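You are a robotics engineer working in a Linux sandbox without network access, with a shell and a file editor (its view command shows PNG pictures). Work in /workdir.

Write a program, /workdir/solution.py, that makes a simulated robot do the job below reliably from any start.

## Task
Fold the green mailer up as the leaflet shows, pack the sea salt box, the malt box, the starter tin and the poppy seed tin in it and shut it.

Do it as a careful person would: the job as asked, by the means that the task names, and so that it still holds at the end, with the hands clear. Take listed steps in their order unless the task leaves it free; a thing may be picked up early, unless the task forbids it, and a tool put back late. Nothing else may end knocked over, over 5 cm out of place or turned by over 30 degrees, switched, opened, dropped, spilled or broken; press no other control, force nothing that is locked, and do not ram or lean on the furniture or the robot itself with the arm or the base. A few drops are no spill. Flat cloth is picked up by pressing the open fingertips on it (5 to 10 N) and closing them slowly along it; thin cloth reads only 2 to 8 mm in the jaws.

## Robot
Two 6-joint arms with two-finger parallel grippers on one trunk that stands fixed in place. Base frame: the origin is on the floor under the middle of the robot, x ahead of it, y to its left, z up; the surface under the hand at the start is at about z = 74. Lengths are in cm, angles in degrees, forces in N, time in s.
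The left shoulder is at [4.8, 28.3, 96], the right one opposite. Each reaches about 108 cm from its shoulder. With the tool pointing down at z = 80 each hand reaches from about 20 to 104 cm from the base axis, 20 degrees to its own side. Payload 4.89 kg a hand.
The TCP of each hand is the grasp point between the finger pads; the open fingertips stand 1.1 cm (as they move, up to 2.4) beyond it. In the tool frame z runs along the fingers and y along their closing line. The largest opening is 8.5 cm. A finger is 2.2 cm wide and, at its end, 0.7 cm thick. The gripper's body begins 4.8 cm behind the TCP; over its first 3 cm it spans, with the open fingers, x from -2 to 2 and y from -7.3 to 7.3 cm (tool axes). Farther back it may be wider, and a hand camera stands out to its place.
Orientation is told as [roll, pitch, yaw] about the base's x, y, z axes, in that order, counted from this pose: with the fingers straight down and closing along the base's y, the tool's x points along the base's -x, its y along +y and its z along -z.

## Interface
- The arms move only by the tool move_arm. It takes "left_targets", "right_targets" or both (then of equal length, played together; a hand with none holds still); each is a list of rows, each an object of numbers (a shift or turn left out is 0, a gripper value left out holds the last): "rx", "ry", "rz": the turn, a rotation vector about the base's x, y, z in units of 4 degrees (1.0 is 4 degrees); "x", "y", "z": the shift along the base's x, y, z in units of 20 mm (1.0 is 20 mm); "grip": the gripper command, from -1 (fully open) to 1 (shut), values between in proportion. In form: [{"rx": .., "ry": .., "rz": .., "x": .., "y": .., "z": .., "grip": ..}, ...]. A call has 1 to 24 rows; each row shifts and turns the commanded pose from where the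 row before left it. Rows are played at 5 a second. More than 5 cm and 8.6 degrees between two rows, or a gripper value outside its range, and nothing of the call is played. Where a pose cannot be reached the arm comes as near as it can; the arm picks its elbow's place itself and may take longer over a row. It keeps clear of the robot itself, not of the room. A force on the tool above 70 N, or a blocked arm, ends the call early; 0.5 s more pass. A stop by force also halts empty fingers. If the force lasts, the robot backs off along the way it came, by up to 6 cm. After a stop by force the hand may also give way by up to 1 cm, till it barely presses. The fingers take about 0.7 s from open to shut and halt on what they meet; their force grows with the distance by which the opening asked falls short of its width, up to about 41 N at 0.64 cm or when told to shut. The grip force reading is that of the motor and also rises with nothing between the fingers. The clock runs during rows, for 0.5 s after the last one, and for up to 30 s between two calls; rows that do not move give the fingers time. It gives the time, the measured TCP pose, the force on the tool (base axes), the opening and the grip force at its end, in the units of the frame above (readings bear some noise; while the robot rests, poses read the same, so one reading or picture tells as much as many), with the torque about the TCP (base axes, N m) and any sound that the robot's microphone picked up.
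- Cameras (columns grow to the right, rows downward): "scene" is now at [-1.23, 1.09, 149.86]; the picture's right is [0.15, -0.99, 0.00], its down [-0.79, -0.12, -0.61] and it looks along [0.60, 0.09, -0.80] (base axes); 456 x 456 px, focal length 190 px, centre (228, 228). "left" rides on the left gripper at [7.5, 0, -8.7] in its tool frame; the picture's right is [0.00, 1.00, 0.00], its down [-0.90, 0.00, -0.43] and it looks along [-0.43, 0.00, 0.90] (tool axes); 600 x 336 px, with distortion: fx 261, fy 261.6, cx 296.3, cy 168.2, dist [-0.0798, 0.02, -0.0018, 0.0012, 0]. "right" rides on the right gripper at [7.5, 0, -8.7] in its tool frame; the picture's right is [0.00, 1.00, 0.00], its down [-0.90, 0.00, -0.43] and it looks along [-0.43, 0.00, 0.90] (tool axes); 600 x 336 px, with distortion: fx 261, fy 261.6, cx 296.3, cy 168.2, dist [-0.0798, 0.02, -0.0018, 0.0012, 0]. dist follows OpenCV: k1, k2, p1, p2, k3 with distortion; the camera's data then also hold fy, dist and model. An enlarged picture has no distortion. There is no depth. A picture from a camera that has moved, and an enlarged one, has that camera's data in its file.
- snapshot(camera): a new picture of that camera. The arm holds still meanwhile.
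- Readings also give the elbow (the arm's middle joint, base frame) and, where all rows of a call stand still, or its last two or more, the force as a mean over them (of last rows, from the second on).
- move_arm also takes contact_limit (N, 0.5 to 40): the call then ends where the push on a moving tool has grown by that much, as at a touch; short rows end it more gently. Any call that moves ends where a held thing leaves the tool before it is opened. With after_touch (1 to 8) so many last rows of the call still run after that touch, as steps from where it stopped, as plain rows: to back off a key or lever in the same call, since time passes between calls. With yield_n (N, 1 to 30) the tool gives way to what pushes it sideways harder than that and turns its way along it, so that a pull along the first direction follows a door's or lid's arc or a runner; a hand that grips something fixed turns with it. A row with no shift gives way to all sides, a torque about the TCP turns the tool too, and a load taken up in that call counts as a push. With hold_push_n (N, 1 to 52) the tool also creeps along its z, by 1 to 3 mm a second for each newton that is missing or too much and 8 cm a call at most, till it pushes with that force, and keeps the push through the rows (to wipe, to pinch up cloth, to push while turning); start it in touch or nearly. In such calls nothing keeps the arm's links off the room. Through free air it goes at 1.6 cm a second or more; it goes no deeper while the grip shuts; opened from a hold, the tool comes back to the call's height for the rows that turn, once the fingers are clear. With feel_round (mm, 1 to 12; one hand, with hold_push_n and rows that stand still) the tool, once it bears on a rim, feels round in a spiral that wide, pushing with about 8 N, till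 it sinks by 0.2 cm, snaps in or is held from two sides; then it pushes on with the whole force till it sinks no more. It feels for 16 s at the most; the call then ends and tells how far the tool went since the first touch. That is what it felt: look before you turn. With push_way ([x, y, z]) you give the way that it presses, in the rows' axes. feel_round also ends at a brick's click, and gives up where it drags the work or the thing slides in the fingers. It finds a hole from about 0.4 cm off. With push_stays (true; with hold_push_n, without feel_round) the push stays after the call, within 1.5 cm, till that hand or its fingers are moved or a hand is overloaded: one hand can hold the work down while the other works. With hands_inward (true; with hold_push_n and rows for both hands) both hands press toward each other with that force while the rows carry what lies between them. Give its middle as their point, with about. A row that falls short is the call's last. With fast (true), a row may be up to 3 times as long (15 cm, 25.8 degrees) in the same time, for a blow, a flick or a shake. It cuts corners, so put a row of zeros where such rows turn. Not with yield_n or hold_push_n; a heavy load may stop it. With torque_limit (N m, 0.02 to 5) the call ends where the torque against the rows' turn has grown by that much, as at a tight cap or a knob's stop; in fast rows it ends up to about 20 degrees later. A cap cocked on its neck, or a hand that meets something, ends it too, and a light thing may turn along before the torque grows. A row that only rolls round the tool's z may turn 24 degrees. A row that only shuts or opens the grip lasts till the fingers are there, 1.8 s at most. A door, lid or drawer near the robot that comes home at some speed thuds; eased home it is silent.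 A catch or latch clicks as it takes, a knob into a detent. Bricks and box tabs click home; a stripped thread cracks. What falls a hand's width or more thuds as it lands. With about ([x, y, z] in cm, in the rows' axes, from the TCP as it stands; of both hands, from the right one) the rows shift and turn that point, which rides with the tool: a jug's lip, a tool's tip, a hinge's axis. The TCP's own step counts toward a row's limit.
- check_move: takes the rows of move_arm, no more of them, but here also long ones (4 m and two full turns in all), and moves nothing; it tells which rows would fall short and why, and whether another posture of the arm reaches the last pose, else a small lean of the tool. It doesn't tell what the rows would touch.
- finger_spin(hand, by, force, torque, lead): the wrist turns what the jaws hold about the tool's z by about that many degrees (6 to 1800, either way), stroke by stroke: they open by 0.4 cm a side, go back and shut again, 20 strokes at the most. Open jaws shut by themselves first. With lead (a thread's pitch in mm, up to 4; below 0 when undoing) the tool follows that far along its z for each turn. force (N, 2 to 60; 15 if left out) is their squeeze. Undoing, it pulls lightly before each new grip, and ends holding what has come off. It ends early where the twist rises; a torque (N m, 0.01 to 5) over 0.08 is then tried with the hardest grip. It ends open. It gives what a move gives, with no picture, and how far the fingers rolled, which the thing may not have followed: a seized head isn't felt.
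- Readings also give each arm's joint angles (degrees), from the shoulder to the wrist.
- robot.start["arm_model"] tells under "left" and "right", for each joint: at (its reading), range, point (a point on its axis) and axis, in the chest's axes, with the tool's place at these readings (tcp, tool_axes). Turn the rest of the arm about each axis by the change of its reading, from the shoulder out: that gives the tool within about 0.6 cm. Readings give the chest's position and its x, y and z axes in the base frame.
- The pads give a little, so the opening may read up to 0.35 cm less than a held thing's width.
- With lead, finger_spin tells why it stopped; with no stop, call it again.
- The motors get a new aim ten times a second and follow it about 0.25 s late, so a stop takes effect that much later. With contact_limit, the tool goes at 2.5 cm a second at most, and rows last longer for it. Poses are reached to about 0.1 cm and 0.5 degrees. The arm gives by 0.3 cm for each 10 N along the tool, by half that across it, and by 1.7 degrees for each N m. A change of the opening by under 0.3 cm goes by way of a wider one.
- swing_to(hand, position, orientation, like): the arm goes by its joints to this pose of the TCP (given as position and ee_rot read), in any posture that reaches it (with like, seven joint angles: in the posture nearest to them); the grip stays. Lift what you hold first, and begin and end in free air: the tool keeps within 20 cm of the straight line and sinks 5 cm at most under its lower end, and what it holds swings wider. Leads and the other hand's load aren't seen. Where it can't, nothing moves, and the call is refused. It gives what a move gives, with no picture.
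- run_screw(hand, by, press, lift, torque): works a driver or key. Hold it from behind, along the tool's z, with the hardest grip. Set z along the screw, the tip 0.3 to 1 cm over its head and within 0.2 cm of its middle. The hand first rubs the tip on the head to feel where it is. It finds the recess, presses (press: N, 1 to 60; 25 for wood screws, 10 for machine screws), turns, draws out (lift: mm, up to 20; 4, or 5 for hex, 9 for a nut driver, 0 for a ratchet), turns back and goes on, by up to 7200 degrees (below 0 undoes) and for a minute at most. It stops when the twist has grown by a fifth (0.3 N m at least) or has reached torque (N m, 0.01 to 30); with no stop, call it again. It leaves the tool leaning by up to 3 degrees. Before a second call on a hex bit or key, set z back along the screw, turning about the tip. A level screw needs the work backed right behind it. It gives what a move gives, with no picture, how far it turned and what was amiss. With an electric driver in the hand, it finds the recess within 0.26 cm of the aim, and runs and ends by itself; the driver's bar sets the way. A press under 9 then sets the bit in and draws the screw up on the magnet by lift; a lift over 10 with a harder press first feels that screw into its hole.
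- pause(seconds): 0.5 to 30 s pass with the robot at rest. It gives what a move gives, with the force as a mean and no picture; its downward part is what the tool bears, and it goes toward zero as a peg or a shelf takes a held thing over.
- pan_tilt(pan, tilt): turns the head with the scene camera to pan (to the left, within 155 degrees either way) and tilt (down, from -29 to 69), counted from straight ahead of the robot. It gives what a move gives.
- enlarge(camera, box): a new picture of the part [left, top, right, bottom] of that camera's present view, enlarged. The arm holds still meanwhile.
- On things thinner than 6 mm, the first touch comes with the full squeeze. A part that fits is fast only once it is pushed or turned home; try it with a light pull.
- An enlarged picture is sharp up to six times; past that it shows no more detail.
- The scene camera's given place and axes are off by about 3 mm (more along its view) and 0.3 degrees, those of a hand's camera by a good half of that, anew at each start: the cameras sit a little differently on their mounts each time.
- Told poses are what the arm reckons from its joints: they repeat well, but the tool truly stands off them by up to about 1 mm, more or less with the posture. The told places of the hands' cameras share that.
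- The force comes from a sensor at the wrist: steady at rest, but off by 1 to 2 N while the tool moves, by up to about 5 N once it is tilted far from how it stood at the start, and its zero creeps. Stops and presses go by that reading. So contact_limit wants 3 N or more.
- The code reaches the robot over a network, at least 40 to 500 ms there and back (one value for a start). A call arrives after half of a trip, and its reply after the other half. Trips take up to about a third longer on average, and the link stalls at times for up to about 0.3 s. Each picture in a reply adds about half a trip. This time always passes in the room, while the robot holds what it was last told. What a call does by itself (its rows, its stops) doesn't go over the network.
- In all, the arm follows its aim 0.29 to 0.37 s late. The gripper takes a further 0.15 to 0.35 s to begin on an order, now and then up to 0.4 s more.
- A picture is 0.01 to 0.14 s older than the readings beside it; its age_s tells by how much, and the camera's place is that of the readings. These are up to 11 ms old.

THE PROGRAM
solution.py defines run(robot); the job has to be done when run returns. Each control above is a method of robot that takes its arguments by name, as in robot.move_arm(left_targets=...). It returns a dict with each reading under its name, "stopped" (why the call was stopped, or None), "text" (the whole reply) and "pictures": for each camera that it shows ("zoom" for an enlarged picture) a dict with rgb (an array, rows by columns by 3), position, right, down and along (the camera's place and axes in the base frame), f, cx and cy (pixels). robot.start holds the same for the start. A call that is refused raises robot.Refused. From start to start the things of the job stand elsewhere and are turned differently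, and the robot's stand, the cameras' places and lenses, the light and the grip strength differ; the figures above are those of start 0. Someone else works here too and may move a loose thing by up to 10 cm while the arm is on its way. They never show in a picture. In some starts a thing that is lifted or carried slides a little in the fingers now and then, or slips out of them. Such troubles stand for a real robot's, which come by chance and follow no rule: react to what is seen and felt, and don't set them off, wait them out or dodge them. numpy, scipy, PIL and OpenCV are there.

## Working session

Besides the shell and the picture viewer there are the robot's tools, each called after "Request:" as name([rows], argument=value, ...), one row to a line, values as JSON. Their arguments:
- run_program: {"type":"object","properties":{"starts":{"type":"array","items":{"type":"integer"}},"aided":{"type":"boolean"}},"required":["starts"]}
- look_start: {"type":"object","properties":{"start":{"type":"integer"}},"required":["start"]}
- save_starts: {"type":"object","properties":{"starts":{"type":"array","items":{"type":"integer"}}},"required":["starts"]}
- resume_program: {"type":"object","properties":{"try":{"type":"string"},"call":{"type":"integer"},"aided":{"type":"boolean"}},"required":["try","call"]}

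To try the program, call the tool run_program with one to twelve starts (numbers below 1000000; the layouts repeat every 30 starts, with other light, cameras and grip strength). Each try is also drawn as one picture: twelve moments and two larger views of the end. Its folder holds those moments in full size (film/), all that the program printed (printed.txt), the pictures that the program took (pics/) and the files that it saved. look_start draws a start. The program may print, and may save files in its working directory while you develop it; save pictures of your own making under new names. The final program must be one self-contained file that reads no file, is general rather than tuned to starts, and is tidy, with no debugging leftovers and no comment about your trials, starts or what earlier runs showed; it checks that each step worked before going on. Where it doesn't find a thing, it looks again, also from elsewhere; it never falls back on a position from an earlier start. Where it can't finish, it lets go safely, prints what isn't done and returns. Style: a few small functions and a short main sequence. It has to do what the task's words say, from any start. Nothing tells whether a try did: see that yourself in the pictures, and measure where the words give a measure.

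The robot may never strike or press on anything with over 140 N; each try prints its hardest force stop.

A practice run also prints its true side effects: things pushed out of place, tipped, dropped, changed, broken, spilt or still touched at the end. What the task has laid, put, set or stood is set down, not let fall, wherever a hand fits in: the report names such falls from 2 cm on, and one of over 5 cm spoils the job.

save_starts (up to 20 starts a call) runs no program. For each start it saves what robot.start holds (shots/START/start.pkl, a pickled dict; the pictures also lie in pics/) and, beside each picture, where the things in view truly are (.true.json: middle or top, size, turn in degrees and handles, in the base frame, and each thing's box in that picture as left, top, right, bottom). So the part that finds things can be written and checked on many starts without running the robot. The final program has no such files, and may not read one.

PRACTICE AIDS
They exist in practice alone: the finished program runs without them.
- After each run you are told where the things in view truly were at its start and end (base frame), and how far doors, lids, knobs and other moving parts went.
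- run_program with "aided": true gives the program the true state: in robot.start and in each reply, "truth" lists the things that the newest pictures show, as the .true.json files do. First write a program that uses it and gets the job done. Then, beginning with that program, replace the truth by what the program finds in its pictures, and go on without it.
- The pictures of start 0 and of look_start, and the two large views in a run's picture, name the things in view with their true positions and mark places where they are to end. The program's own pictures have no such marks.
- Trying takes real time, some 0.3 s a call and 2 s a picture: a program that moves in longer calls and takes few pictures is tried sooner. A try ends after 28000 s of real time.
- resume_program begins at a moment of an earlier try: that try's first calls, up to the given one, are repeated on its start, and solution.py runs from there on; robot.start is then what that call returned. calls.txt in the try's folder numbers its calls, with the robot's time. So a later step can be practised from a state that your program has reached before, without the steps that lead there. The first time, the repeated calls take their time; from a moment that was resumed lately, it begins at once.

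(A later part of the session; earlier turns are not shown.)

```bash
cd /workdir && cat p1_base.py p2_see.py
```

```text
"""Fold the green mailer, pack the two boxes and the two tins in it, and shut it.

The flat blank is slid to the table's front edge, where a finger can get under it. Its walls are
creased and raised, the side walls are rolled over the ears till their tabs lock, the goods are
set in, and the lid is shut with its wings and flap inside.

Lengths are in cm, angles in degrees. Hand poses are given in the mailer's frame: the origin is
on the table under the middle of the base panel, u runs to the right, v toward the lid and z up.
A side is +1 for the right and -1 for the left, and also names the hand of that side. A pose is
[fingertip point, orientation, opening]; whatever is left out or None stays as it was.
"""
import re
from itertools import chain, takewhile

import cv2
import numpy as np
from scipy.spatial.transform import Rotation

HAND = {-1: 'left', 1: 'right'}
POINTING_DOWN = np.diag([-1.0, 1.0, -1.0])
STILL = [None]
blend = np.interp


class Trouble(Exception):
    """A step has not worked."""


def check(passed, otherwise):
    if not passed:
        raise Trouble(otherwise)


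# ---------------------------------------------------------------- geometry

def vec(*values):
    return np.array(values, float)


def cos_sin(angle):
    return np.cos(np.radians(angle)), np.sin(np.radians(angle))


def wrap(angle, period=360):
    return (angle + period / 2) % period - period / 2


def turn(x=0.0, y=0.0, z=0.0):
    """The matrix of a rotation vector."""
    return cv2.Rodrigues(np.radians(vec(x, y, z)))[0]


def turn_between(first, second):
    return np.degrees(Rotation.from_matrix(second @ first.T).as_rotvec())


def tool(camera=-90, lean_u=0, lean_v=0):
    """Fingers down, the camera toward the given bearing, the wrist leaning toward +u and +v."""
    return turn(-lean_v, lean_u) @ turn(z=camera + 180) @ POINTING_DOWN


def finger_length(opening):
    """How far the fingertips stand beyond the TCP."""
    return 2.39 + 5.7 * (np.sqrt(1 - (opening / 11.4 - 0.105) ** 2) - 0.9945)


def against(point, normal, axes, gap=0.15):
    """The pose in which the shut fingertips bear on a card with this normal at this point."""
    normal = vec(*normal)
    offset = gap + 1.1 * abs(axes[:, 0] @ normal) + 0.7 * abs(axes[:, 1] @ normal)
    return [vec(*point) + offset * normal, axes, 0]


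# ---------------------------------------------------------------- the arms

class Arms:
    """Moves the fingertips through poses in the mailer's frame."""

    def __init__(self, robot):
        self.robot, self.reply = robot, robot.start
        self.origin, self.axes = vec(70, 0, 74), turn(z=-90)
        self.opening = {side: min(8.5, self.width(side)) for side in HAND}
        self.aim = {}
        self.sync()

    def to_robot(self, points):
        return points @ self.axes.T + self.origin

    def to_mailer(self, points):
        return (points - self.origin) @ self.axes

    def width(self, side):
        return self.reply[HAND[side] + '_width']

    def force(self, side):
        return vec(*self.reply[HAND[side] + '_wrist_force']) @ self.axes

    def measured(self, side):
        angles = self.reply[HAND[side] + '_ee_rot']
        axes = Rotation.from_euler('xyz', angles, degrees=True).as_matrix() @ POINTING_DOWN
        return vec(*self.reply[HAND[side] + '_position']), axes

    def sync(self, sides=HAND):
        self.aim.update({side: self.measured(side) for side in sides})

    def tip(self, side, measured=False):
        place, axes = self.measured(side) if measured else self.aim[side]
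        return self.to_mailer(place + axes[:, 2] * finger_length(self.opening[side]))

    def orientation(self, side):
        return self.axes.T @ self.aim[side][1]

    def drawn_back(self, side, distance):
        return self.tip(side) - self.orientation(side)[:, 2] * distance

    def path(self, side, poses, step):
        """The poses with as many between them as the rows need."""
        path, last = [], (self.tip(side), self.orientation(side), self.opening[side])
        for pose in poses:
            pose = (pose + [None, None])[:3] if isinstance(pose, list) else [pose, None, None]
            point, axes, opening = (old if new is None else new for old, new in zip(last, pose))
            shift, spin, spread = point - last[0], turn_between(last[1], axes), opening - last[2]
            count = max(np.linalg.norm(shift) / step, abs(spread) / 2.5,
                        np.linalg.norm(spin) / min(8, 4 * step + 2), 1)
            for part in np.linspace(0, 1, int(count + 0.999) + 1)[1:]:
                path.append((last[0] + part * shift, turn(*part * spin) @ last[1], last[2] + part * spread))
            last = path[-1]
        return path

    def rows(self, side, path):
        """The rows that lead along a path, and the aim after them."""
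        rows, aim, before = [], self.aim[side], self.opening[side]
        for point, axes, opening in path:
            axes = self.axes @ axes
            place = self.to_robot(point) - axes[:, 2] * finger_length(opening)
            steps = *(place - aim[0]) / 2, *turn_between(aim[1], axes) / 4
            rows.append(dict(zip(('x', 'y', 'z', 'rx', 'ry', 'rz'), map(float, steps))))
            if abs(opening - before) > 1e-6:
                rows[-1]['grip'] = float(np.clip(1 - opening / 4.25, -1, 1))
            aim, before = (place, axes), opening
        return rows, aim

    def move(self, poses, step=3.5, carrying=False, yielding=False, **options):
        """Take the hands through their poses together; tell why they were stopped, if they were."""
        paths = {side: self.path(side, poses[side], step) for side in poses}
        count = max(map(len, paths.values()))
        paths = {side: path + path[-1:] * (count - len(path)) for side, path in paths.items()}
        done = 0
        while done < count:
            targets = {}
            for side, path in paths.items():
                part = path[done:done + 24]
                targets[HAND[side] + '_targets'], self.aim[side] = self.rows(side, part)
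                self.opening[side] = part[-1][2]
            self.reply = self.robot.move_arm(**targets, **options)
            stopped = self.reply['stopped']
            if stopped:
                self.sync()
                if 'left the tool' in stopped and not carrying:
                    done += max(0, int(re.search(r'row (\d+)', stopped).group(1)) - 1)
                    self.opening.update({side: path[done][2] + 1e-3 for side, path in paths.items()})
                    continue
                check(carrying or 'contact_limit' in options, 'a hand was stopped: ' + stopped)
                return stopped
            if 'hold_push_n' in options:
                self.sync(paths)
            elif not yielding and any(np.linalg.norm(self.measured(s)[0] - self.aim[s][0]) > 1 for s in paths):
                self.sync(paths)
                raise Trouble('a hand did not get to its place')
            done += 24
        return None

    def go(self, side, poses, step=3.5, **options):
        return self.move({side: poses}, step, **options)

    def grip(self, side, opening, **options):
        self.go(side, [[None, None, opening], STILL, STILL], **options)

    def hold_down(self, side, force):
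        """Press the card under the fingers on the table, and leave the push on."""
        touched = self.go(side, [self.tip(side) - (0, 0, 1.5)], 0.3, contact_limit=4)
        check(touched, 'the fingers found no card to hold down')
        self.go(side, [STILL] * 5, hold_push_n=force, push_way=[0, 0, -1], push_stays=True)

    def stop_holding(self, side):
        self.go(side, [self.tip(side) + (0, 0, 2.5), STILL], yielding=True)
        self.sync([side])


# ---------------------------------------------------------------- the mailer's shape

def mailer_panels():
    """For each panel of the flat blank: its parent, a point on its hinge, the hinge's axis and its outline."""
    def whole(*half):
        return [*half, *((-u, v) for u, v in reversed(half))]

    ear = [(9, 5.7), (14, 5.7), (14, 9.8), (11.7, 11.2), (9, 11.3)]
    wing = [(8.2, 11.8), (9, 11.85), (10, 12.2), (11, 13), (12, 14.1), (13.4, 16.2), (13.4, 19.7), (8.2, 21.4)]
    panels = {
        'base': (None, (0, 0), (1, 0), whole((9.33, -5.4), (9.33, 5.4))),
        'front': ('base', (0, -5.4), (-1, 0), whole((9.1, -5.4), (9.1, -11.5))),
        'back': ('base', (0, 5.4), (1, 0), whole((9.1, 5.4), (9.1, 11.5))),
        'lid': ('back', (0, 11.5), (1, 0), whole((8.2, 11.5), (8.2, 21.95))),
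        'flap': ('lid', (0, 21.95), (1, 0), whole((7.7, 21.95), (7.7, 25.5), (7.1, 26.9), (5.7, 27.5))),
    }
    for side in HAND:
        for name, parent, outline in (
                ('front ear', 'front', [(u, -v) for u, v in ear]),
                ('back ear', 'back', ear),
                ('wing', 'lid', wing),
                ('outer', 'base', [(9.33, -5.55), (15.42, -5.55), (15.42, 5.55), (9.33, 5.55)]),
                ('top', ('outer', side), [(15.42, -5.55), (16.1, -5.55), (16.1, 5.55), (15.42, 5.55)]),
                ('inner', ('top', side), [(16.1, -5.1), (22.2, -4.85), (22.2, 4.85), (16.1, 5.1)])):
            outline = [(side * u, v) for u, v in outline]
            panels[name, side] = parent, outline[0], (0, -side), outline
    return {name: (parent, vec(*point, 0), vec(*axis, 0), np.c_[outline, np.zeros(len(outline))])
            for name, (parent, point, axis, outline) in panels.items()}


def along_outline(corners, spacing=0.4):
    """Points along a panel's outline, and their outward normals."""
    points, normals = [], []
    for start, end in zip(corners, np.roll(corners, -1, 0)):
        count = int(np.linalg.norm(end - start) / spacing) + 1
        normal = np.cross(end - start, (0, 0, 1)) / np.linalg.norm(end - start)
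        points += list(np.linspace(start, end, 2 * count + 1)[1::2])
        normals += [normal * np.sign(normal @ (start - corners.mean(0)))] * count
    return np.array(points), np.array(normals)


PANELS = mailer_panels()
EDGES = {name: along_outline(panel[3]) for name, panel in PANELS.items()}
HALF_CARD = 0.15


def frames(mailer):
    """Each panel's turn and shift, for a mailer given by x, y, z, yaw and the angles of its folds."""
    found = {}
    for name, (parent, point, axis, _) in PANELS.items():
        if parent is None:
            found[name] = turn(z=mailer['yaw']), vec(mailer['x'], mailer['y'], mailer['z'] + HALF_CARD)
        else:
            (axes, shift), fold = found[parent], turn(*axis * mailer.get(name, 0))
            found[name] = axes @ fold, axes @ (point - fold @ point) + shift
    return found


def outlines(mailer):
    return [PANELS[name][3] @ axes.T + shift for name, (axes, shift) in frames(mailer).items()]


# ---------------------------------------------------------------- seeing

class Picture:
    """An undistorted picture and its camera, whose place may be corrected by a turn and a shift."""

    def __init__(self, data, correction=(np.eye(3), np.zeros(3))):
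        self.lens = np.array([[data['f'], 0, data['cx'] - 0.5],
                              [0, data.get('fy', data['f']), data['cy'] - 0.5], [0, 0, 1]])
        self.rgb = np.float32(data['rgb'])
        if data.get('dist') is not None:
            self.rgb = cv2.undistort(self.rgb, self.lens, vec(*data['dist']))
        self.place = correction[0] @ data['position'] + correction[1]
        self.axes = np.array([data['right'], data['down'], data['along']]) @ correction[0].T

    def project(self, points):
        seen = (points - self.place) @ self.axes.T @ self.lens.T
        return seen[..., :2] / np.maximum(seen[..., 2:], 1)

    def ground(self, pixel, z):
        """The point at this height that a pixel shows."""
        ray = np.linalg.solve(self.lens, vec(*pixel, 1)) @ self.axes
        return self.place + ray * (z - self.place[2]) / ray[2]

    def read(self, points):
        return sample(self.rgb, self.project(points))


def sample(image, pixels):
    return cv2.remap(image, np.float32(pixels), None, cv2.INTER_LINEAR)


def draw(shape, polygons):
    mask = np.zeros(shape[:2], np.uint8)
    for polygon in polygons:
        cv2.fillPoly(mask, [np.int32(np.round(np.clip(polygon, -5000, 5000) * 16))], 1, shift=4)
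    return mask


def tints(rgb):
    """How much red outweighs green, and green outweighs blue, whatever the brightness."""
    red, green, blue = np.moveaxis(rgb, -1, 0)
    return (red - green) / (red + green + 20), (green - blue) / (green + blue + 20)


def greenness(rgb):
    """About 0.2 on the card, 0 on grey or blue things and -0.1 on the wood."""
    red, yellow = tints(rgb)
    return np.minimum(-red, np.maximum(3 * yellow, 0))


def silhouette(picture, mailer):
    """The points of each panel that should lie on the mailer's outline, their pixels and normals."""
    covered = draw(picture.rgb.shape, map(picture.project, outlines(mailer)))
    points, pixels, normals = {}, [], []
    for name, (axes, shift) in frames(mailer).items():
        edge, outward = EDGES[name]
        edge = edge + (0, 0, HALF_CARD * np.sign((picture.place - shift) @ axes[:, 2]))
        at, out, on = (picture.project((edge + 0.1 * step) @ axes.T + shift)
                       for step in (0, outward, np.cross(outward, (0, 0, 1))))
        normal = (on - at)[:, ::-1] * (1, -1)
        normal *= np.sign(np.sum(normal * (out - at), 1))[:, None] / (np.hypot(*normal.T)[:, None] + 1e-9)
        near = sample(covered, at[:, None] + normal[:, None] * vec(3, 4, 6)[:, None]).any(1)
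        keep = ~near & np.all((at > 4) & (at < vec(*covered.shape[::-1]) - 5), 1)
        points[name] = edge[keep]
        pixels.append(at[keep])
        normals.append(normal[keep])
    return points, np.concatenate(pixels), np.concatenate(normals)


def find_edges(green, pixels, normals, span):
    """How far along each normal the card gives way to the table; NaN where it nowhere does."""
    steps = np.arange(-span - 3, span + 4)
    profile = sample(green, pixels[:, None] + normals[:, None] * steps[:, None])
    inside, outside = profile[:, :-6] + profile[:, 1:-5], profile[:, 5:-1] + profile[:, 6:]
    before, after = profile[:, 3:-3] - 0.04, profile[:, 4:-2] - 0.04
    offsets = steps[3:-3] + before / np.maximum(before - after, 1e-6)
    offsets[~((inside > 0.16) & (outside < -0.06) & (before >= 0) & (after < 0))] = np.inf
    nearest = offsets[np.arange(len(offsets)), np.abs(offsets).argmin(1)]
    return np.where(np.isfinite(nearest), nearest, np.nan)


def fit_mailer(picture, guess, free, span=16):
    """Fit the values named in free (each with its likely error) to the outline in a picture.

    Also tells, for each panel, how many of its outline points were found where they should be.
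    """
    green = greenness(cv2.GaussianBlur(picture.rgb, (0, 0), 0.8))
    mailer = {**{name: 0 for name in free}, **guess}
    start, prior = vec(*(mailer[name] for name in free)), np.diag(1 / vec(*free.values()))

    def projected(state):
        return np.concatenate([picture.project(points[name] @ axes.T + shift)
                               for name, (axes, shift) in frames(state).items()])

    for width in np.geomspace(span, 3, 8):
        points, pixels, normals = silhouette(picture, mailer)
        check(len(pixels), 'the mailer is out of sight')
        offsets = find_edges(green, pixels, normals, int(width))
        slopes = np.array([np.sum((projected({**mailer, name: mailer[name] + 0.05}) - pixels) * normals, 1) / 0.05
                           for name in free]).T
        known, values = np.isfinite(offsets), vec(*(mailer[name] for name in free))
        change = np.zeros(len(free))
        for _ in range(4):
            weights = 0.3 / np.hypot(1, (offsets - slopes @ change)[known] / (width / 4))
            change = np.linalg.lstsq(np.r_[slopes[known] * weights[:, None], prior],
                                     np.r_[offsets[known] * weights, prior @ (start - values)], rcond=None)[0]
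        mailer.update(zip(free, values + change))
    hits = np.split(np.abs(offsets) < 2, np.cumsum([len(edge) for edge in points.values()])[:-1])
    return mailer, {name: int(hit.sum()) for name, hit in zip(points, hits)}


CELL = 0.5
GRID = np.stack(np.meshgrid(np.arange(35, 125, CELL), np.arange(-70, 70, CELL), 0, indexing='ij'), -1)[:, :, 0]


def on_grid(points):
    return (points[..., 1::-1] - GRID[0, 0, 1::-1]) / CELL


def search_blank(picture, height):
    """The rough place of the flat blank anywhere on the table."""
    green = np.float32(greenness(picture.read(GRID + (0, 0, height))) > 0.07)
    best = 0.5, None
    for yaw in range(-180, 180, 4):
        blank = {'x': 0, 'y': 0, 'z': height, 'yaw': yaw}
        shape = draw((129, 129), [corners[:, 1::-1] / CELL + 64 for corners in outlines(blank)])
        score = cv2.filter2D(green, -1, 2.0 * shape - cv2.dilate(shape, np.ones((13, 13))), borderType=0)
        x, y, _ = GRID.reshape(-1, 3)[score.argmax()]
        if score.max() / shape.sum() > best[0]:
            best = score.max() / shape.sum(), {**blank, 'x': x, 'y': y}
    return best[1]


def find_table_edge(picture, height, y):
    """The table's front edge in a picture from above: its x at the given y, and its bearing from the y axis."""
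    across, along = np.arange(45, 80, 0.2), np.arange(-30, 30, 0.5)
    best = 0, None
    for bearing in np.arange(-12, 12.1, 0.25):
        x = across[:, None] - along * np.tan(np.radians(bearing))
        rgb = picture.read(np.stack(np.broadcast_arrays(x, y + along, height), -1))
        warmth = rgb[..., 0] - rgb[..., 2]
        bare = (greenness(rgb) < 0.04) & (rgb.max(-1) > 25)
        rise = (np.clip(warmth[4:] - warmth[:-4], -60, 60) * (bare[4:] & bare[:-4])).sum(1)
        rise = np.convolve(rise, (1, 2, 3, 2, 1), 'same') / 9
        if rise.max() > best[0]:
            best = rise.max(), (across[rise.argmax() + 2], bearing)
    return best[1] if best[0] > 400 else None


RIM = np.array([cos_sin(angle) for angle in range(0, 360, 15)])
BRICK = np.array([(x, y, z) for x in (-1, 1) for y in (-1, 1) for z in (-1, 1)])
DISC = np.array([(x, y, z) for x, y in RIM for z in (-1, 1)])
BOX_POSTURES = [BRICK * half for half in ((2.9, 1.9, 0.95), (2.9, 0.95, 1.9), (1.9, 0.95, 2.9))]
TIN_POSTURES = [DISC * (2.45, 2.45, 0.95), DISC[:, (0, 2, 1)] * (2.45, 0.95, 2.45)]
COLOURS = {
    'sea salt box': lambda red, yellow, level: (abs(red) < 0.07) & (abs(yellow - 0.02) < 0.09) & (level > 85),
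    'malt box': lambda red, yellow, level: (red > 0.02) & (red < 0.2) & (yellow > 0.31),
    'starter tin': lambda red, yellow, level: (red > 0.08) & (red > yellow + 0.04),
    'poppy seed tin': lambda red, yellow, level: (red < 0.03) & (yellow < -0.06),
}


class Good:
    """One of the things to pack, as it lies: its corners in the robot's frame, and how well it was seen."""

    def __init__(self, name, shape, centre, yaw, misfit):
        self.name, self.centre, self.yaw, self.misfit = name, centre, yaw, misfit
        self.size = np.ptp(shape, axis=0)
        self.corners = shape @ turn(z=yaw).T + centre


def fit_good(picture, name, blob, floor):
    """The place and posture in which a thing's outline matches a patch of pixels best."""
    extent, fits = (blob @ RIM.T).max(0), []
    for posture, shape in enumerate(BOX_POSTURES if 'box' in name else TIN_POSTURES):
        centre = picture.ground((blob.min(0) + blob.max(0)) / 2, floor + shape[:, 2].max())
        slopes = RIM @ (picture.project(centre + np.eye(3)[:2]) - picture.project(centre)).T
        scale = np.sqrt(2 * np.mean(slopes ** 2))
        for yaw in range(0, 180, 2 if posture == 0 and 'box' in name else 10):
            error = extent - (picture.project(shape @ turn(z=yaw).T + centre) @ RIM.T).max(0)
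            error += np.clip(-error.mean(), 0, 1.2 + 0.1 * scale)  # the colour fades at the outline
            shift = np.linalg.lstsq(slopes, error, rcond=None)[0]
            misfit = np.sqrt(np.mean((error - slopes @ shift) ** 2)) / scale
            fits.append((misfit + 0.08 * (posture > 0), yaw, posture, centre + (*shift, 0), shape))
    misfit, yaw, _, centre, shape = min(fits, key=lambda fit: fit[:3])
    return Good(name, shape, centre, yaw, misfit)


def find_good(picture, name, floor, near, within):
    """The best match for a thing within some distance of a point, or None."""
    rgb = cv2.GaussianBlur(picture.rgb, (0, 0), 0.7)
    scale = picture.lens[0, 0] / np.linalg.norm(near - picture.place)
    patch = np.uint8(COLOURS[name](*tints(rgb), rgb[..., 1]))
    for operation, size in ((cv2.MORPH_OPEN, 0.15), (cv2.MORPH_CLOSE, 0.8), (cv2.MORPH_OPEN, 0.5)):
        kernel = cv2.getStructuringElement(cv2.MORPH_ELLIPSE, (int(size * scale) | 1,) * 2)
        patch = cv2.morphologyEx(patch, operation, kernel)
    blobs = [cv2.convexHull(blob)[:, 0] for blob in cv2.findContours(patch, cv2.RETR_EXTERNAL, 1)[0]]
    goods = [fit_good(picture, name, blob, floor) for blob in blobs if 3 < cv2.contourArea(blob) / scale ** 2 < 90]
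    goods = [good for good in goods if good.misfit < 0.3 and np.linalg.norm(good.centre - near) < within]
    return min(goods, key=lambda good: good.misfit, default=None)
```

```bash
cd /workdir && cat p3_place.py
```

```text
# ---------------------------------------------------------------- the table and what is on it

TABLE = 74.0
POSE = {'x': 2, 'y': 2, 'yaw': 6}


class Job(Arms):
    """The robot with what it knows of the mailer, the goods and the table."""

    def __init__(self, robot):
        super().__init__(robot)
        self.head = Picture(robot.snapshot(camera='scene')['pictures']['scene'])
        self.correction = np.eye(3), np.zeros(3)
        self.mailer = self.edge = self.bare = self.tall = None
        self.goods = {}

    def look(self, point, radius):
        """An enlarged picture from the head, round a point in the robot's frame."""
        half = self.head.lens[0, 0] * radius / ((point - self.head.place) @ self.head.axes[2])
        middle = np.clip(self.head.project(point), half, vec(*self.head.rgb.shape[1::-1]) - half)
        box = [int(value) for value in (*middle - half, *middle + half)]
        return Picture(self.robot.enlarge(camera='scene', box=box)['pictures']['zoom'], self.correction)

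    def look_from(self, side):
        self.go(side, [STILL, STILL], yielding=True)
        return Picture(self.robot.snapshot(camera=HAND[side])['pictures'][HAND[side]])

    def reaches(self, side, pose):
        rows, _ = self.rows(side, [pose])
        return 'would fall short' not in self.robot.check_move(**{HAND[side] + '_targets': rows})['text']

    def take_frame(self, mailer):
        self.origin, self.axes = vec(mailer['x'], mailer['y'], TABLE), turn(z=mailer['yaw'])

    def park(self):
        """Take both hands up and out of the head's view."""
        self.move({side: [np.maximum(self.tip(side), (-99, -99, 14)),
                          [self.to_mailer(vec(54, -46 * side, TABLE + 20)), tool(), 0]] for side in HAND}, 4.5)


def views_from_above(job):
    """Pictures of the table from the hands' cameras, for what the head does not show."""
    for side in HAND:
        for x, y in ((68, 32), (88, 30), (78, 22)):
            job.go(side, [[job.to_mailer(vec(x, -y * side, TABLE + 26)), tool(), 0]], 4.5)
            yield job.look_from(side)
        job.park()


def locate_blank(job):
    """Find the flat blank anywhere on the table."""
    job.park()
    for picture in chain([job.look(vec(80, 0, TABLE), 42)], views_from_above(job)):
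        guess = search_blank(picture, TABLE)
        if guess:
            job.mailer, found = fit_mailer(picture, guess, POSE)
            if sum(found.values()) > 150:
                return
    raise Trouble('the flat mailer was not found')


def calibrate(job):
    """Find the table's edge, and correct the head's camera by two opposite views from a hand."""
    for _ in range(3):
        locate_blank(job)
        before, fits, edges = job.mailer, [], []
        side = 1 if pivot(before)[1] < 0 else -1
        above = job.to_mailer(vec(min(pivot(before)[0], 76), pivot(before)[1], TABLE + 22))
        for way in (side, -side):
            job.go(side, [[above, tool()], [above + (7 * way, 0, 0), tool(90 - 90 * way)]], 4.5)
            picture = job.look_from(side)
            fits.append(fit_mailer(picture, before, POSE, span=24)[0])
            edges.append(find_table_edge(picture, TABLE, 0))
        locate_blank(job)
        if all(edges) and apart(before, job.mailer) < 0.4 and apart(*fits) < 1.5:
            x, y, yaw = (np.mean([fit[key] for fit in fits]) for key in POSE)
            spin = turn(z=yaw - before['yaw'])
            job.correction = spin, vec(x, y, 0) - spin @ (before['x'], before['y'], 0)
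            job.edge = np.mean(edges, axis=0)
            return
    raise Trouble("the table's edge was not found")


def apart(first, second):
    """Roughly how far the mailer has moved between two poses."""
    shift = np.hypot(first['x'] - second['x'], first['y'] - second['y'])
    return shift + 0.15 * abs(wrap(first['yaw'] - second['yaw']))


def edge_x(job, y):
    return job.edge[0] - y * np.tan(np.radians(job.edge[1]))


def survey(job, names):
    """Find the named goods on the table, and return the pictures of it."""
    pictures = [job.look(vec(82, y, TABLE), 33) for y in (27, -27)]
    missing = set(names)
    for group in chain([pictures], ([picture] for picture in views_from_above(job))):
        for name in sorted(missing):
            seen = [find_good(picture, name, TABLE, vec(82, job.mailer['y'], TABLE), 58) for picture in group]
            seen = [good for good in seen if good and -2 < good.centre[0] - job.edge[0] < 48]
            if seen:
                job.goods[name] = min(seen, key=lambda good: good.misfit)
                missing.remove(name)
        if not missing:
            return pictures
    raise Trouble('not found: ' + ', '.join(sorted(missing)))


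def map_table(job, pictures):
    """Mark where the wood is bare but for the job's things, and where other things may stand up."""
    job.bare, job.tall = np.zeros((2, *GRID.shape[:2]), bool)
    for picture in pictures:
        red, yellow = tints(cv2.GaussianBlur(picture.rgb, (0, 0), 1))
        own = outlines(job.mailer) + [good.corners for good in job.goods.values()]
        own = draw(red.shape, [cv2.convexHull(np.float32(picture.project(corners)))[:, 0] for corners in own])
        bare = (abs(red - 0.115) < 0.075) & (abs(yellow - 0.21) < 0.1) | (cv2.dilate(own, np.ones((13, 13))) > 0)
        other = cv2.morphologyEx(np.uint8(~bare), cv2.MORPH_OPEN, np.ones((7, 7)))
        coloured = cv2.morphologyEx(other & (np.hypot(red, yellow) > 0.12), cv2.MORPH_OPEN, np.ones((7, 7)))
        job.bare |= sample(1 - other, picture.project(GRID + (0, 0, TABLE))) > 0
        for height in (3, 4.5, 6):
            job.tall |= sample(coloured, picture.project(GRID + (0, 0, TABLE + height))) > 0
    behind_edge = GRID[..., 0] - edge_x(job, GRID[..., 1])
    job.bare &= behind_edge > 0
    job.tall &= behind_edge > 5


def distance_to(mask):
    return cv2.distanceTransform(np.uint8(mask == 0), cv2.DIST_L2, 5) * CELL


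# ---------------------------------------------------------------- handling the goods

GRIP_HEIGHT = 0.55


def obstacles(job, but):
    """Points on everything that a hand should keep clear of, in the mailer's frame."""
    points = [GRID[job.tall] + (0, 0, TABLE + height) for height in (2, 4, 6.5)]
    points += [EDGES[name][0] @ axes.T + shift for name, (axes, shift) in frames(job.mailer).items()]
    points += [(good.corners + np.roll(good.corners, shift, 0)) / 2
               for name, good in job.goods.items() if name != but for shift in (0, 2, 4)]
    points = job.to_mailer(np.concatenate(points))
    return points[points[:, 2] > 0.6]


def clearance(points, pose):
    """About how near the gripper comes to any of the points."""
    point, axes, opening = pose
    x, y, depth = ((points - point) @ axes * (1, 1, -1)).T
    half, links = opening / 2, 6.1 + opening / 8.5
    wide = blend(depth, (0, 0.6, 3.8, 4.2, 8, 10.5, 12, 21),
                 (half + 0.7, half + 1.25, half + 1.25, half + 2.6, links, links, 3.7, 5))
    ahead = blend(depth, (3.8, 6, 9, 10, 14, 17), (1.1, 1.9, 1.9, 9.3, 9.3, 5))
    behind = blend(depth, (3.8, 6, 9, 10), (1.1, 1.9, 1.9, 5))
    return np.max([abs(y) - wide, x - ahead, -x - behind, -depth], axis=0).min(initial=9)


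def leaning(bearing, lean):
    """Pads upright, the camera toward the bearing and the wrist leaning that way too."""
    return turn(z=bearing + 90) @ tool(-90, 0, -lean)


def grip_point(job, good):
    return job.to_mailer(good.centre) + (0, 0, good.size[2] / 2 - 1.9 + GRIP_HEIGHT)


def choose_grasp(job, side, good):
    """The bearing, lean and width of the best grasp; one across the narrow side suits the tray."""
    points, point, options = obstacles(job, good.name), grip_point(job, good), []
    along = good.yaw - np.degrees(np.arctan2(job.axes[1, 0], job.axes[0, 0]))
    is_round = good.size[0] == good.size[1]
    for offset in range(0, 360, 15 if is_round else 90):
        bearing, width = wrap(along + offset + 90) - 90, good.size[1 if offset % 180 == 0 else 0]
        for lean in (8, 18):
            room = min(clearance(points, [point, leaning(bearing, lean), width + 2.2]), 1.5)
            cost = 0.9 * (width > good.size[1]) - room + abs(bearing + 90) / 400 + lean / 100
            if abs(bearing + 90) < 105 and room > -0.3:
                options.append((cost, bearing, lean, width))
    for _, bearing, lean, width in sorted(options):
        if job.reaches(side, [point + (0, 0.5, 0), leaning(bearing, lean), width + 2.2]):
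            return bearing, lean, width
    raise Trouble(f'the {good.name} lies where it cannot be gripped')


def travel(job, side, pose, **options):
    """Go to a pose over the table, round the outside of the mailer if that stands up."""
    start, end = job.tip(side), pose[0]
    ways = []
    if np.linalg.norm((end - start)[:2]) > 6 or np.linalg.norm(turn_between(job.orientation(side), pose[1])) > 45:
        height = max(end[2], min(start[2], 9), 4.5)
        first, last = vec(*start[:2], max(start[2], height)), vec(*end[:2], height)
        out, back = (vec(side * max(side * u, 24 if job.mailer.get('back') else 0), v, z) for u, v, z in (first, last))
        ways = [first, out, [(out + back) / 2, leaning(-90, 8)], [back, *pose[1:]], last]
    return job.go(side, ways + [pose], **options)


def pick_up(job, side, name):
    """Grip a thing after a close look at it. Returns the grasp, or None if it is lost or missed."""
    height = 9
    for _ in range(6):
        good = job.goods[name]
        bearing, lean, width = grasp = choose_grasp(job, side, good)
        axes = leaning(bearing, lean)
        travel(job, side, [grip_point(job, good) - height * axes[:, 2], axes, width + 2.2])
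        seen = find_good(job.look_from(side), name, good.centre[2] - good.size[2] / 2, good.centre, 14)
        if seen is None and height == 9:
            return None
        job.goods[name] = seen or good
        steady = seen and np.linalg.norm(seen.centre - good.centre) < 0.7
        if steady and height < 9:
            break
        height = 3.8 if seen else 9
    else:
        return None
    point = grip_point(job, seen)
    job.go(side, [point - 2.5 * axes[:, 2], point], 0.6, contact_limit=6)
    if job.tip(side)[2] < point[2] + 0.4:
        job.grip(side, 0)
        if abs(job.width(side) - width + 0.15) < 0.5:
            return grasp
        job.grip(side, width + 2.2)
    job.go(side, [job.drawn_back(side, 9)])
    return None


def put_down(job, side, point, width):
    """Lower what the hand holds till it stands, let go and draw back. False if it was lost."""
    stopped = job.width(side) < width - 1 or job.go(side, [point - (0, 0, 0.7)], 0.3, carrying=True, contact_limit=4)
    held = job.width(side) > width - 1
    job.grip(side, width + 0.6, yielding=True)
    job.go(side, [job.drawn_back(side, 9)])
    return held and bool(stopped)


def free_spot(job, side, name, needed):
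    """The nearest place to set a thing down, away from the area that is needed."""
    others = [cv2.convexHull(np.float32(on_grid(good.corners)))[:, 0] for key, good in job.goods.items() if key != name]
    room = np.min([distance_to(needed) - 5, distance_to(~job.bare) - 5, distance_to(job.tall) - 8.5,
                   distance_to(draw(GRID.shape, others)) - 6, 90 - GRID[..., 0],
                   side * job.to_mailer(GRID)[..., 0] - 15], axis=0)
    way = np.linalg.norm((GRID - job.goods[name].centre)[..., :2], axis=-1)
    best = (np.minimum(room, 0.5) - way / 40).argmax()
    check(room.flat[best] > -2.5, f'there is no room to set the {name} aside')
    return job.to_mailer(GRID.reshape(-1, 3)[best] + (0, 0, TABLE))


def set_aside(job, side, name, grasp, needed):
    """Put the held thing down on free table, a box with its long side toward the robot."""
    _, lean, width = grasp
    good, spot = job.goods[name], free_spot(job, side, name, needed) + (0, 0, GRIP_HEIGHT)
    bearing = -90 + 70 * side if width > good.size[1] else -90
    if not travel(job, side, [spot + (0, 0, 2), leaning(bearing, lean), 0], carrying=True):
        put_down(job, side, spot, width)


# ---------------------------------------------------------------- sliding the blank into place

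OVERHANG = 7.0   # from the middle of the base to the table's edge, when the folding begins
DRAW_IN = 5.0    # how far the mailer is moved on to the table once its front wall stands
FRONT_CORNER = {side: vec(14 * side, -5.55, 0) for side in HAND}
BACK_CORNER = {side: vec(14 * side, 5.55, 0) for side in HAND}
FLAP_CORNER = {side: vec(8.2 * side, 21.5, 0) for side in HAND}


def pivot(mailer):
    """The middle of the smallest circle round the flat blank."""
    return vec(mailer['x'], mailer['y'], TABLE) + turn(z=mailer['yaw']) @ (0, 4.6, 0)


def blank_about(point, yaw):
    x, y, _ = point - turn(z=yaw) @ (0, 4.6, 0)
    return {'x': x, 'y': y, 'z': TABLE, 'yaw': yaw}


def corner_point(blank, corner, offset=(1.4, 1.1)):
    """Where a fingertip stands in one of the blank's inner corners, in the robot's frame."""
    return vec(blank['x'], blank['y'], TABLE) + turn(z=blank['yaw']) @ (corner + np.sign(corner) * (*offset, 0))


def overreach(job, blank, corners):
    """How far a fingertip in these corners would be out of reach, and how far off the table."""
    tips = [corner_point(blank, corner) for corner in corners]
    return (max(0, *(np.hypot(x - 6, y + 42 * side) - 89.5 for side, (x, y, _) in zip(HAND, tips))),
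            max(0, *(edge_x(job, y) - 0.6 - x for x, y, _ in tips)))


def stroke(blank, shift, spin):
    count = int(max(abs(spin) / 5, np.linalg.norm(shift) / 2)) + 1
    return [blank_about(pivot(blank) + part * shift, blank['yaw'] + part * spin)
            for part in np.linspace(0, 1, count + 1)]


def turning_stroke(job, blank, goal, corners):
    """The poses of a turn at two opposite corners, as far as the hands can take it, and what is left to do."""
    left, right = (corner_point(blank, corner) for corner in corners)
    slant = np.degrees(np.arctan2(right[0] - left[0], left[1] - right[1]))
    wanted = wrap(goal['yaw'] - blank['yaw'])
    spin = np.clip(wanted, min(0, -52 - slant), max(0, 52 - slant))
    ready = pivot(goal) + (4 if abs(wanted - spin) < 20 else -1.5, 0, 0)
    shift, caged = ready - pivot(blank), max(corner[1] for corner in corners) > 20
    poses = stroke(blank, shift * (1 if caged else min(1, 0.1 * abs(spin) / np.linalg.norm(shift))), spin)
    for pose in poses[1:] if caged else []:
        far, off = overreach(job, pose, corners)
        pose['x'] += off - 1.2 * far
    far, off = overreach(job, blank, corners)
    poses[1:] = takewhile(lambda pose: sum(overreach(job, pose, corners)) < far + off + 0.1, poses[1:])
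    left_over = abs(wrap(goal['yaw'] - poses[-1]['yaw'])) + 1.5 * abs(pivot(poses[-1]) - ready)[0]
    return left_over + 30 * far + 10 * off + 20 * max(0, abs(slant) - 60) + 99 * (len(poses) == 1), corners, poses


def plan_stroke(job, blank, goal):
    """Two corners for the left and the right fingertip, and the poses through which they take the blank.

    The blank is either pushed straight at two like corners or turned at two opposite ones. It is
    never driven by the edges of both ears, between which the fingers would wedge and buckle it.
    """
    wanted, axes = wrap(goal['yaw'] - blank['yaw']), turn(z=goal['yaw'])
    u, v, _ = (pivot(goal) - pivot(blank)) @ axes
    if abs(wanted) < np.clip(2.5 * abs(v), 2.5, 20):
        corners = BACK_CORNER if v < 0 else FRONT_CORNER
        return (corners[-1], corners[1]), stroke(blank, axes @ (np.clip(u, -abs(v), abs(v)), v, 0), wanted)
    way = int(np.sign(wanted))
    pairs = [(BACK_CORNER[-way], FRONT_CORNER[way]), *((FRONT_CORNER[side], FLAP_CORNER[-side]) for side in HAND)]
    options = [turning_stroke(job, blank, goal, corners) for pair in pairs for corners in (pair, pair[::-1])]
    return min(options, key=lambda option: option[0])[1:]


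def in_place(blank, goal):
    _, v, _ = vec(blank['x'] - goal['x'], blank['y'] - goal['y'], 0) @ turn(z=goal['yaw'])
    return abs(v) < 0.6 and abs(wrap(blank['yaw'] - goal['yaw'])) < 3


def plan_slide(job, goal):
    """All the poses that the blank is to pass through."""
    poses = [job.mailer]
    for _ in range(6):
        if not in_place(poses[-1], goal):
            poses += plan_stroke(job, poses[-1], goal)[1]
    return poses


def area_needed(poses):
    """The part of the table that the blank sweeps, and that the folding takes at its last pose."""
    last = poses[-1]
    boxes = [BRICK[[0, 2, 6, 4]] * half + (0, v, 0)
             for half, v in (((19, 20, 0), 8), ((23, 8.5, 0), DRAW_IN / 2), ((26, 2, 0), DRAW_IN))]
    polygons = [box @ turn(z=last['yaw']).T + (last['x'], last['y'], 0) for box in boxes]
    return draw(GRID.shape, map(on_grid, polygons + [corners for pose in poses for corners in outlines(pose)]))


def in_the_way(job, needed):
    room = distance_to(needed)
    return [name for name, good in job.goods.items() if sample(room, on_grid(good.corners)[None]).min() < 1.2]


def choose_goal(job):
    """The place at the table's edge with the most room for the hands and the fewest goods in the way."""
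    options, tall = [], distance_to(job.tall)
    for y in range(-10, 11, 2):
        goal = {'x': edge_x(job, y) + OVERHANG, 'y': y, 'z': TABLE, 'yaw': job.edge[1] - 90}
        poses = plan_slide(job, goal)
        ends = on_grid(vec(goal['x'] + DRAW_IN, poses[-1]['y'], 0) + np.outer((-1, 1), (0, 30, 0)))
        cramped = max(0, 10 - sample(tall, ends[None]).min())
        cost = cramped + len(in_the_way(job, area_needed(poses))) + abs(poses[-1]['y']) / 8
        options.append((cost + abs(poses[-1]['y'] - y) / 4, y, goal))
    return min(options)[2]


def slide_blank(job, corners, poses):
    """Stand a fingertip on the table in each of two corners, and push the blank through its poses."""
    quarter = round((180 - poses[len(poses) // 2]['yaw']) / 90)
    tip = vec(0.65, 1.1) if quarter % 2 else vec(1.1, 0.65)
    play = (0.3, 0.3) if max(corner[1] for corner in corners) > 20 else (0.65, 0)

    def at(side, blank, gap, height):
        point = corner_point(blank, corners[side > 0], tip + gap) + (0, 0, height)
        return [job.to_mailer(point), job.axes.T @ turn(z=blank['yaw']) @ tool(90 * quarter), 0]

    job.move({side: [at(side, poses[0], 1.2, height) for height in (7, 2.5)] for side in HAND}, 4)
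    now, found = fit_mailer(job.look(pivot(poses[0]), 28), poses[0], POSE, span=8)
    if sum(found.values()) < 100 or apart(now, poses[0]) > 0.6:
        return
    height = {}
    for side in HAND:
        job.go(side, [at(side, poses[0], 1.2, 0.6)], 0.5, contact_limit=5)
        touched = job.go(side, [at(side, poses[0], 1.2, -0.35)], 0.12, contact_limit=4)
        height[side] = 0.1 + (job.tip(side)[2] if touched else 0.03)
        if height[side] > 0.32:
            return
        job.go(side, [at(side, poses[0], 1.2, height[side])])
    job.move({side: [at(side, pose, play, height[side]) for pose in poses + poses[-1:]]
              + [at(side, poses[-1], 1, height[side] + 0.1)] for side in HAND}, 1, contact_limit=8)


def place_blank(job):
    """Clear the goods from its way and bring the blank square to the table's edge, front wall overhanging."""
    calibrate(job)
    goal = None
    for _ in range(16):
        locate_blank(job)
        map_table(job, survey(job, COLOURS))
        goal = goal or choose_goal(job)
        job.take_frame(goal)
        needed = area_needed(plan_slide(job, goal))
        for name in in_the_way(job, needed)[:1]:
            side = 1 if job.to_mailer(job.goods[name].centre)[0] > 0 else -1
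            grasp = pick_up(job, side, name)
            if grasp:
                set_aside(job, side, name, grasp, needed)
            break
        else:
            if in_place(job.mailer, goal):
                return job.take_frame(job.mailer)
            slide_blank(job, *plan_stroke(job, job.mailer, goal))
    raise Trouble("the flat mailer could not be brought to the table's edge")
```

```bash
cd /workdir && cat g1.py && cat g2.py && cat g3.py
```

```text
ip=np.interp
def sides(s): return ('right','left') if s>0 else ('left','right')
def bpt(a,r=19.0,u=5.8):
    R=tool(ip(a,(10,90),(-90,0)),ip(a,(20,70,120,160),(54,48,15,10)),ip(a,(20,90,120,160),(0,12,15,5)))
    c,s=cs(a); return [against((u,5.4+r*c,0.15+r*s),(0,s,-c),R),R]
def back_wall(b):
    pt=bpt
    R=pt(0)[1]
    b.move(left=[[(-3,-11.2,6),tool(-90,-10,0),0],(-3,-11.2,1)],right=[[(14,23.7,8),R,0],(11,23.7,2.4)])
    b.go('left',[against((-3,-11.2,-0.5),(0,0,1),b.ori('left'),0)],0.3); b.look('seesaw')
    b.go('right',[(5.8,23.7,2.4)],2)
    b.go('left',[(-3,-11.2,1),(-3,-11,5),[(-1,-0.5,6),tool(-90,0,-38),8],(-1,-0.5,2.6)],2)
    b.press('left',14); b.look('held')
    b.go('right',[pt(a) for a in range(15,116,5)],2); b.look(115)
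    b.go('right',[pt(a) for a in range(105,44,-10)],2); b.look('rel')
    b.release('left')
    b.go('left',[[(-17.5,0,4),tool(180,-30,0),6.5],(-17.5,0,1.9)]); b.press('left',18); b.look('side hold',frame=True)
    b.go('right',[pt(a,u=ip(a,(100,120),(5.8,0))) for a in range(45,126,5)]+[pt(122,5.2,0),pt(135,5.2,0)],2); b.look(135,('left','right'))
    b.go('right',[pt(a,5.2,0) for a in range(140,171,5)],0.25,contact_limit=8); b.st('touch'); b.look('touch',('left','right'))
    crease_back(b,pt)
def crease_back(b,pt):
    b.go('right',[b.tip('right')+(0,-0.5,-1.3)],0.25,loose=True)
    for k in range(12):
        _,v,z=b.tip('right',False); a=np.degrees(np.arctan2(z-0.15,v-5.3)+np.arcsin(0.46/np.hypot(z-0.15,v-5.3)))
        print(f'{a:.1f}:{np.linalg.norm(b.force("right")):.0f}N',end=' ')
        if a>158: break
        b.go('right',[b.tip('right')+(0,-0.1,-0.28),[None]],0.15,loose=True)
    b.st('crease'); b.look('crease',('left','right'))
    b.go('right',[pt(a,5.2,0) for a in range(150,119,-10)]+[pt(120,19,0),pt(100),pt(85),pt(70)],2); b.look('rel')
    b.go('right',[b.tip('right')+(14,0,0)])
def front_wall(b):
    def pt(a,r=4.8):
        R=tool(-90,10,ip(a,(60,120),(-30,-15)))
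        c,s=cs(a); return [vec(5,-5.4-r*c-0.15*s,0.15+r*s-0.15*c)+R[:,0]*1.1,R]
    b.release('left')
    b.move(left=[(-17,-2,6),[(-15,-3,6),tool(-90,-25,-16),0],(-4,-2,4),(-4,0.8,1.9)],right=[(21,-5,12),[(5,-15,6),pt(0)[1]],(5,-15,-2)])
    b.press('left',16)
    b.go('right',[pt(-20,5)]+[pt(a) for a in range(-10,111,10)]+[pt(112)],1.5); b.look(112)
    b.go('right',[pt(a) for a in range(105,44,-10)],1.5)
    b.go('right',[b.tip('right')+(0,-2,4),(9,-8,12)])
    pinch_front(b,1); b.release('left')
    b.go('left',[b.tip('left')+(0,-1,0),b.back('left',9)+(-3,-1,0),(-22,-2,12)])
    b.go('right',[b.tip('right')+(0,6,0)],1); b.look('shift',frame=True)
def pinch_front(b,s):
    h=sides(s)[0]; R=tool(90-90*s,10*s,0)
    b.go(h,[[(6.3*s,-6.4,11),R,6.5],(5*s,-6.4,3.6)])
    b.go(h,[[(5*s,-5.4,3.6),R,1.5],[None,None,0],[None],[None],[None]],0.4); b.st('pinch')
def ear(b,s,e):
    h=sides(s)[0]
    def pt(a):
        c,n=cs(a); r=3.7 if e>0 else 3.4
        R=tool(-90,s*ip(a,(130,165),(50,43)),ip(a,(0,60,110,165),(10,-10,-12,-28))) if e>0 else tool(-90,50*s,ip(a,(0,70,130,165),(-10,0,0,8)))
        return [against((s*(9+r*c),e*(5.4-r*n),2.1),(s*n,e*c,0),R),R,0]
    a0=-40 if e>0 else -10
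    q,R,_=pt(a0)
    b.go(h,[[q+(6*s,3*e,5),R,0],q+(2*s,2.5*e,0),q+(0,1.5*e,0)])
    b.go(h,[pt(a) for a in range(a0,161,10)]+[pt(165)],1.5); b.look('ear')
    b.go(h,[pt(a) for a in range(155,64,-15)],1.5)
    b.go(h,[b.tip(h)+(7*s,0,3)]); b.look('rel')
def jaws(s,inner,outer,lv=-10):
    (a,y),(c,z)=inner,outer
    R=rot('x',-lv)@tool(-90,s*np.degrees(np.arctan2(y-z,c-a)))
    return [vec(s*(a+c)/2,0,(y+z)/2),R,np.hypot(c-a,y-z)-0.7]
def cpt(s,a):
    c,n=cs(a); R=tool(-90,s*ip(a,(0,90),(45,40)),ip(a,(30,90),(0,-10)))
    return [against((s*(9.33+11.2*c),0,0.15+11.2*n),(s*n,0,-c),R),R,0]
def side_up(b,s,pivot=22,tilt=7):
    h,g=sides(s); R=tool(-90,45*s,0)
    q,Q=b.tip(g),b.ori(g); T=rot('y',-tilt*s); p=vec(-pivot*s,0,0)
    b.move(1.5,**{g:[[p+T@(q-p),T@Q]],h:[[(27*s,0,6),R,0]]})
    b.go(h,[(26*s,0,1.0),(20.5*s,0,1.0)],1.5)
    b.go(g,[[q,Q]],0.7)
    b.go(h,[cpt(s,a) for a in (10,20,30,40,50,60,70,80,90,95)],2); b.look(95)
def roll(b,s):
    h,g=sides(s)
    for tag,i,o in ((30,(7.3,11.15),(11.3,7.8)),(60,(5.3,9.55),(10.0,5.5)),(90,(4.3,7.05),(9.85,4.2)),(120,(4.5,4.5),(9.85,2.9)),(150,(5.9,2.45),(9.85,2.1)),(170,(7.4,2.0),(9.85,2.0)),(180,(8.15,2.0),(9.85,2.0))):
        b.go(h,[jaws(s,i,o),[None]],0.6)
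        if tag>140: b.look(tag)
    b.go(h,[[None,None,0],[None],[None],[None]]); b.st('shut'); b.look('shut',('scene',h))
    b.go(h,[[None,None,3],[None],[None]],loose=True); b.look('open')
    b.go(h,[b.back(h,7),[None,None,0],(8.9*s,-0.5,7.5)])
    b.go(h,[(8.9*s,-0.5,5.5)],0.2,contact_limit=12); b.st('top'); b.look('top')
    b.go(h,[(8.9*s,-0.5,8.5)])
def unpinch(b,h):
    b.go(h,[[None,None,3],[None],[None]]); b.go(h,[b.back(h,7)])
def pinch_side(b,s):
    h=sides(s)[0]; R=tool(-90,0,-10)
    b.go(h,[[(9*s,-1,8.5),R,3],(9*s,0,3.5)]); b.go(h,[[None,None,0],[None],[None],[None]])
ITEMS=(('sea salt box',-1,3.8,(-2.5,0.4,0.3)),('malt box',1,3.8,(2.5,0.4,0.3)),('starter tin',-1,4.9,(-3.2,0.4,2.2)),('poppy seed tin',1,4.9,(3.2,0.4,2.2)))
def grab(b,h,p,R,w,name):
    for k in range(4):
        b.go(h,[[p+(0,-2,8),R,w+2.5],p-R[:,2]*4])
        t=[t for t in b.r.snapshot(camera=h)['truth'] if t['name']==name][0]; q=b.M.T@(np.array(t['centre'])-b.o); q[2]=0.55
        if np.linalg.norm(q-p)<0.5: break
        print('moved',name,np.round(q-p,1)); p=q
    b.go(h,[q],1,contact_limit=6); b.go(h,[[None,None,0],[None],[None]]); b.st('grip',(h,))
def drop(b,h,g,w):
    b.go(h,[g-(0,0,0.6)],0.3,contact_limit=4); b.st('set',(h,))
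    b.go(h,[[None,None,w+0.6],[None],[None]]); b.go(h,[b.back(h,9)])
def pack(b,k=0):
    T={t['name']:t for t in b.r.snapshot(camera='scene')['truth']}
    for name,s,w,goal in ITEMS[k:]:
        h=sides(s)[0]; t=T[name]; p=b.M.T@(np.array(t['centre'])-b.o); p[2]=0.55
        cam=-90 if s>0 else -10
        if 'box' in name:
            yaw=t['yaw']-np.degrees(np.arctan2(b.M[1,0],b.M[0,0]))
            cam=(yaw+90)%180-180; grab(b,h,p,rot('z',cam+90)@tool(-90,0,-20),5.8,name)
            q=vec(23*s,14,0.55); b.go(h,[b.tip(h)+(0,-2,4),[q+(0,0,4),rot('z',45*s)@tool(-90,0,-20)],q+(0,0,1)]); drop(b,h,q,5.8)
            p=q; cam=-90-45*s
        P=tool(-90,0,-8); R=rot('z',cam+90)@P
        grab(b,h,p,R,w,name)
        g=vec(*goal)+(0,0,0.55)
        b.go(h,[b.tip(h)+(2*s,-2,6),[(23*s,-3,11.5),P],[(g[0],g[1]-1.6,11.5),P],g+(0,-0.15,1.0)])
        drop(b,h,g,w); b.go(h,[(22*s,-6,16)]); b.look('packed')
def lidf(L=-5):
    """axes (u, n toward the inside, t along the lid) and hinge point of the lid leaning L forward"""
    c,n=cs(L); return np.array([[1,0,0],[0,-c,-n],[0,-n,c]]).T,vec(0,5.95,6.22)
def lidpose(s,u,front,back,t,lean=54,L=-5):
    A,p=lidf(L); return [p+A@(s*u,(front+back)/2,t),rot('x',L)@tool(90-90*s,lean*s,0),max(0,front-back)]
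def wpt(s,a):
    r=ip(a,(100,170),(3.6,2.8)); c,n=cs(a); f=r*n-0.2*c-ip(a,(80,100),(0.7,0))
    return lidpose(s,8.2+r*c+ip(a,(0,60),(0,0.75))+0.15*n,f,ip(a,(40,75,120,160),(min(f,1.5),-1,-0.8,-0.15)),5.7)
def hold_lid(b,s):
    h=sides(s)[0]
    b.go(h,[[(24*s,2,22),*lidpose(s,0,2.5,-2.5,0,45)[1:]],lidpose(s,13,2.5,-2.5,14.5,45),lidpose(s,5.2,2.5,-2.5,6.8,45)])
    b.go(h,[[None,None,0],[None],[None]]); b.st('lid')
def wing(b,s,top=170):
    h=sides(s)[0]; q,R,_=wpt(s,-10)
    b.go(h,[[q+(7*s,0,4),R,0],q+(4*s,2,2),q+(0,1.5,0)])
    b.go(h,[wpt(s,a) for a in range(-10,top+1,10)],1.2)
    if top==170: b.go(h,[[None,None,0],[None],[None]])
    b.st('wing'); b.look('wing')
def leave(b,s,top=170):
    h=sides(s)[0]
    b.go(h,[wpt(s,a) for a in range(top,74,-10)],1.2); b.go(h,[b.back(h,6)]); b.look('left')
def fpt(L,phi,r):
    A,p=lidf(L); c,n=cs(L+phi); R=tool(-90,-25,ip(L+phi,(50,160),(-5,-35)))
    return [against(p+A@(4.5,0,10.45)+r*vec(0,-n,c),(0,c,n),R),R,0]
def tpt(L,t=8.5):
    A,p=lidf(L); R=tool(-90,-25,-5)
    return [against(p+A@(-1,0,t),-A[:,1],R),R,0]
def shut(b):
    hold=lambda L:lidpose(1,6.2,0.55,-0.15,5.7,54,L)[:2]
    b.go('right',[hold(L) for L in range(0,51,10)],1); b.st('tilt'); b.look('tilt')
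    q,R,_=fpt(50,-10,3.8)
    b.go('left',[[(-20,-2,22),R,0],q+(0,1,3),q])
    b.go('left',[fpt(50,a,ip(a,(60,104),(3.8,3.0))) for a in (*range(0,121,10),125)],1); b.st('flap'); b.look('flap')
    b.move(1,left=[fpt(L,125,3) for L in (53,56,59,62,65)],right=[hold(L) for L in (53,56,59,62,65)]); b.st('in'); b.look('in')
    b.go('left',[b.tip('left')+(0,-2.5,1),b.tip('left')+(0,-2,5.5),tpt(52),tpt(64)],1.5); b.look('top')
    b.go('right',[[None,None,1.6],[None],[None]]); b.go('right',[b.back('right',9)],1.5); b.look('out')
    b.go('left',[tpt(L) for L in range(66,91,3)],1); b.st('90'); b.look('90')
    b.go('left',[b.tip('left')-(0,0,1.5)],0.2,contact_limit=6); b.st('press'); b.look('press')
    b.go('left',[b.tip('left')+(0,0,5)],0.5); b.go('left',[(-20,-2,16)]); b.st('end'); b.look('end')
```

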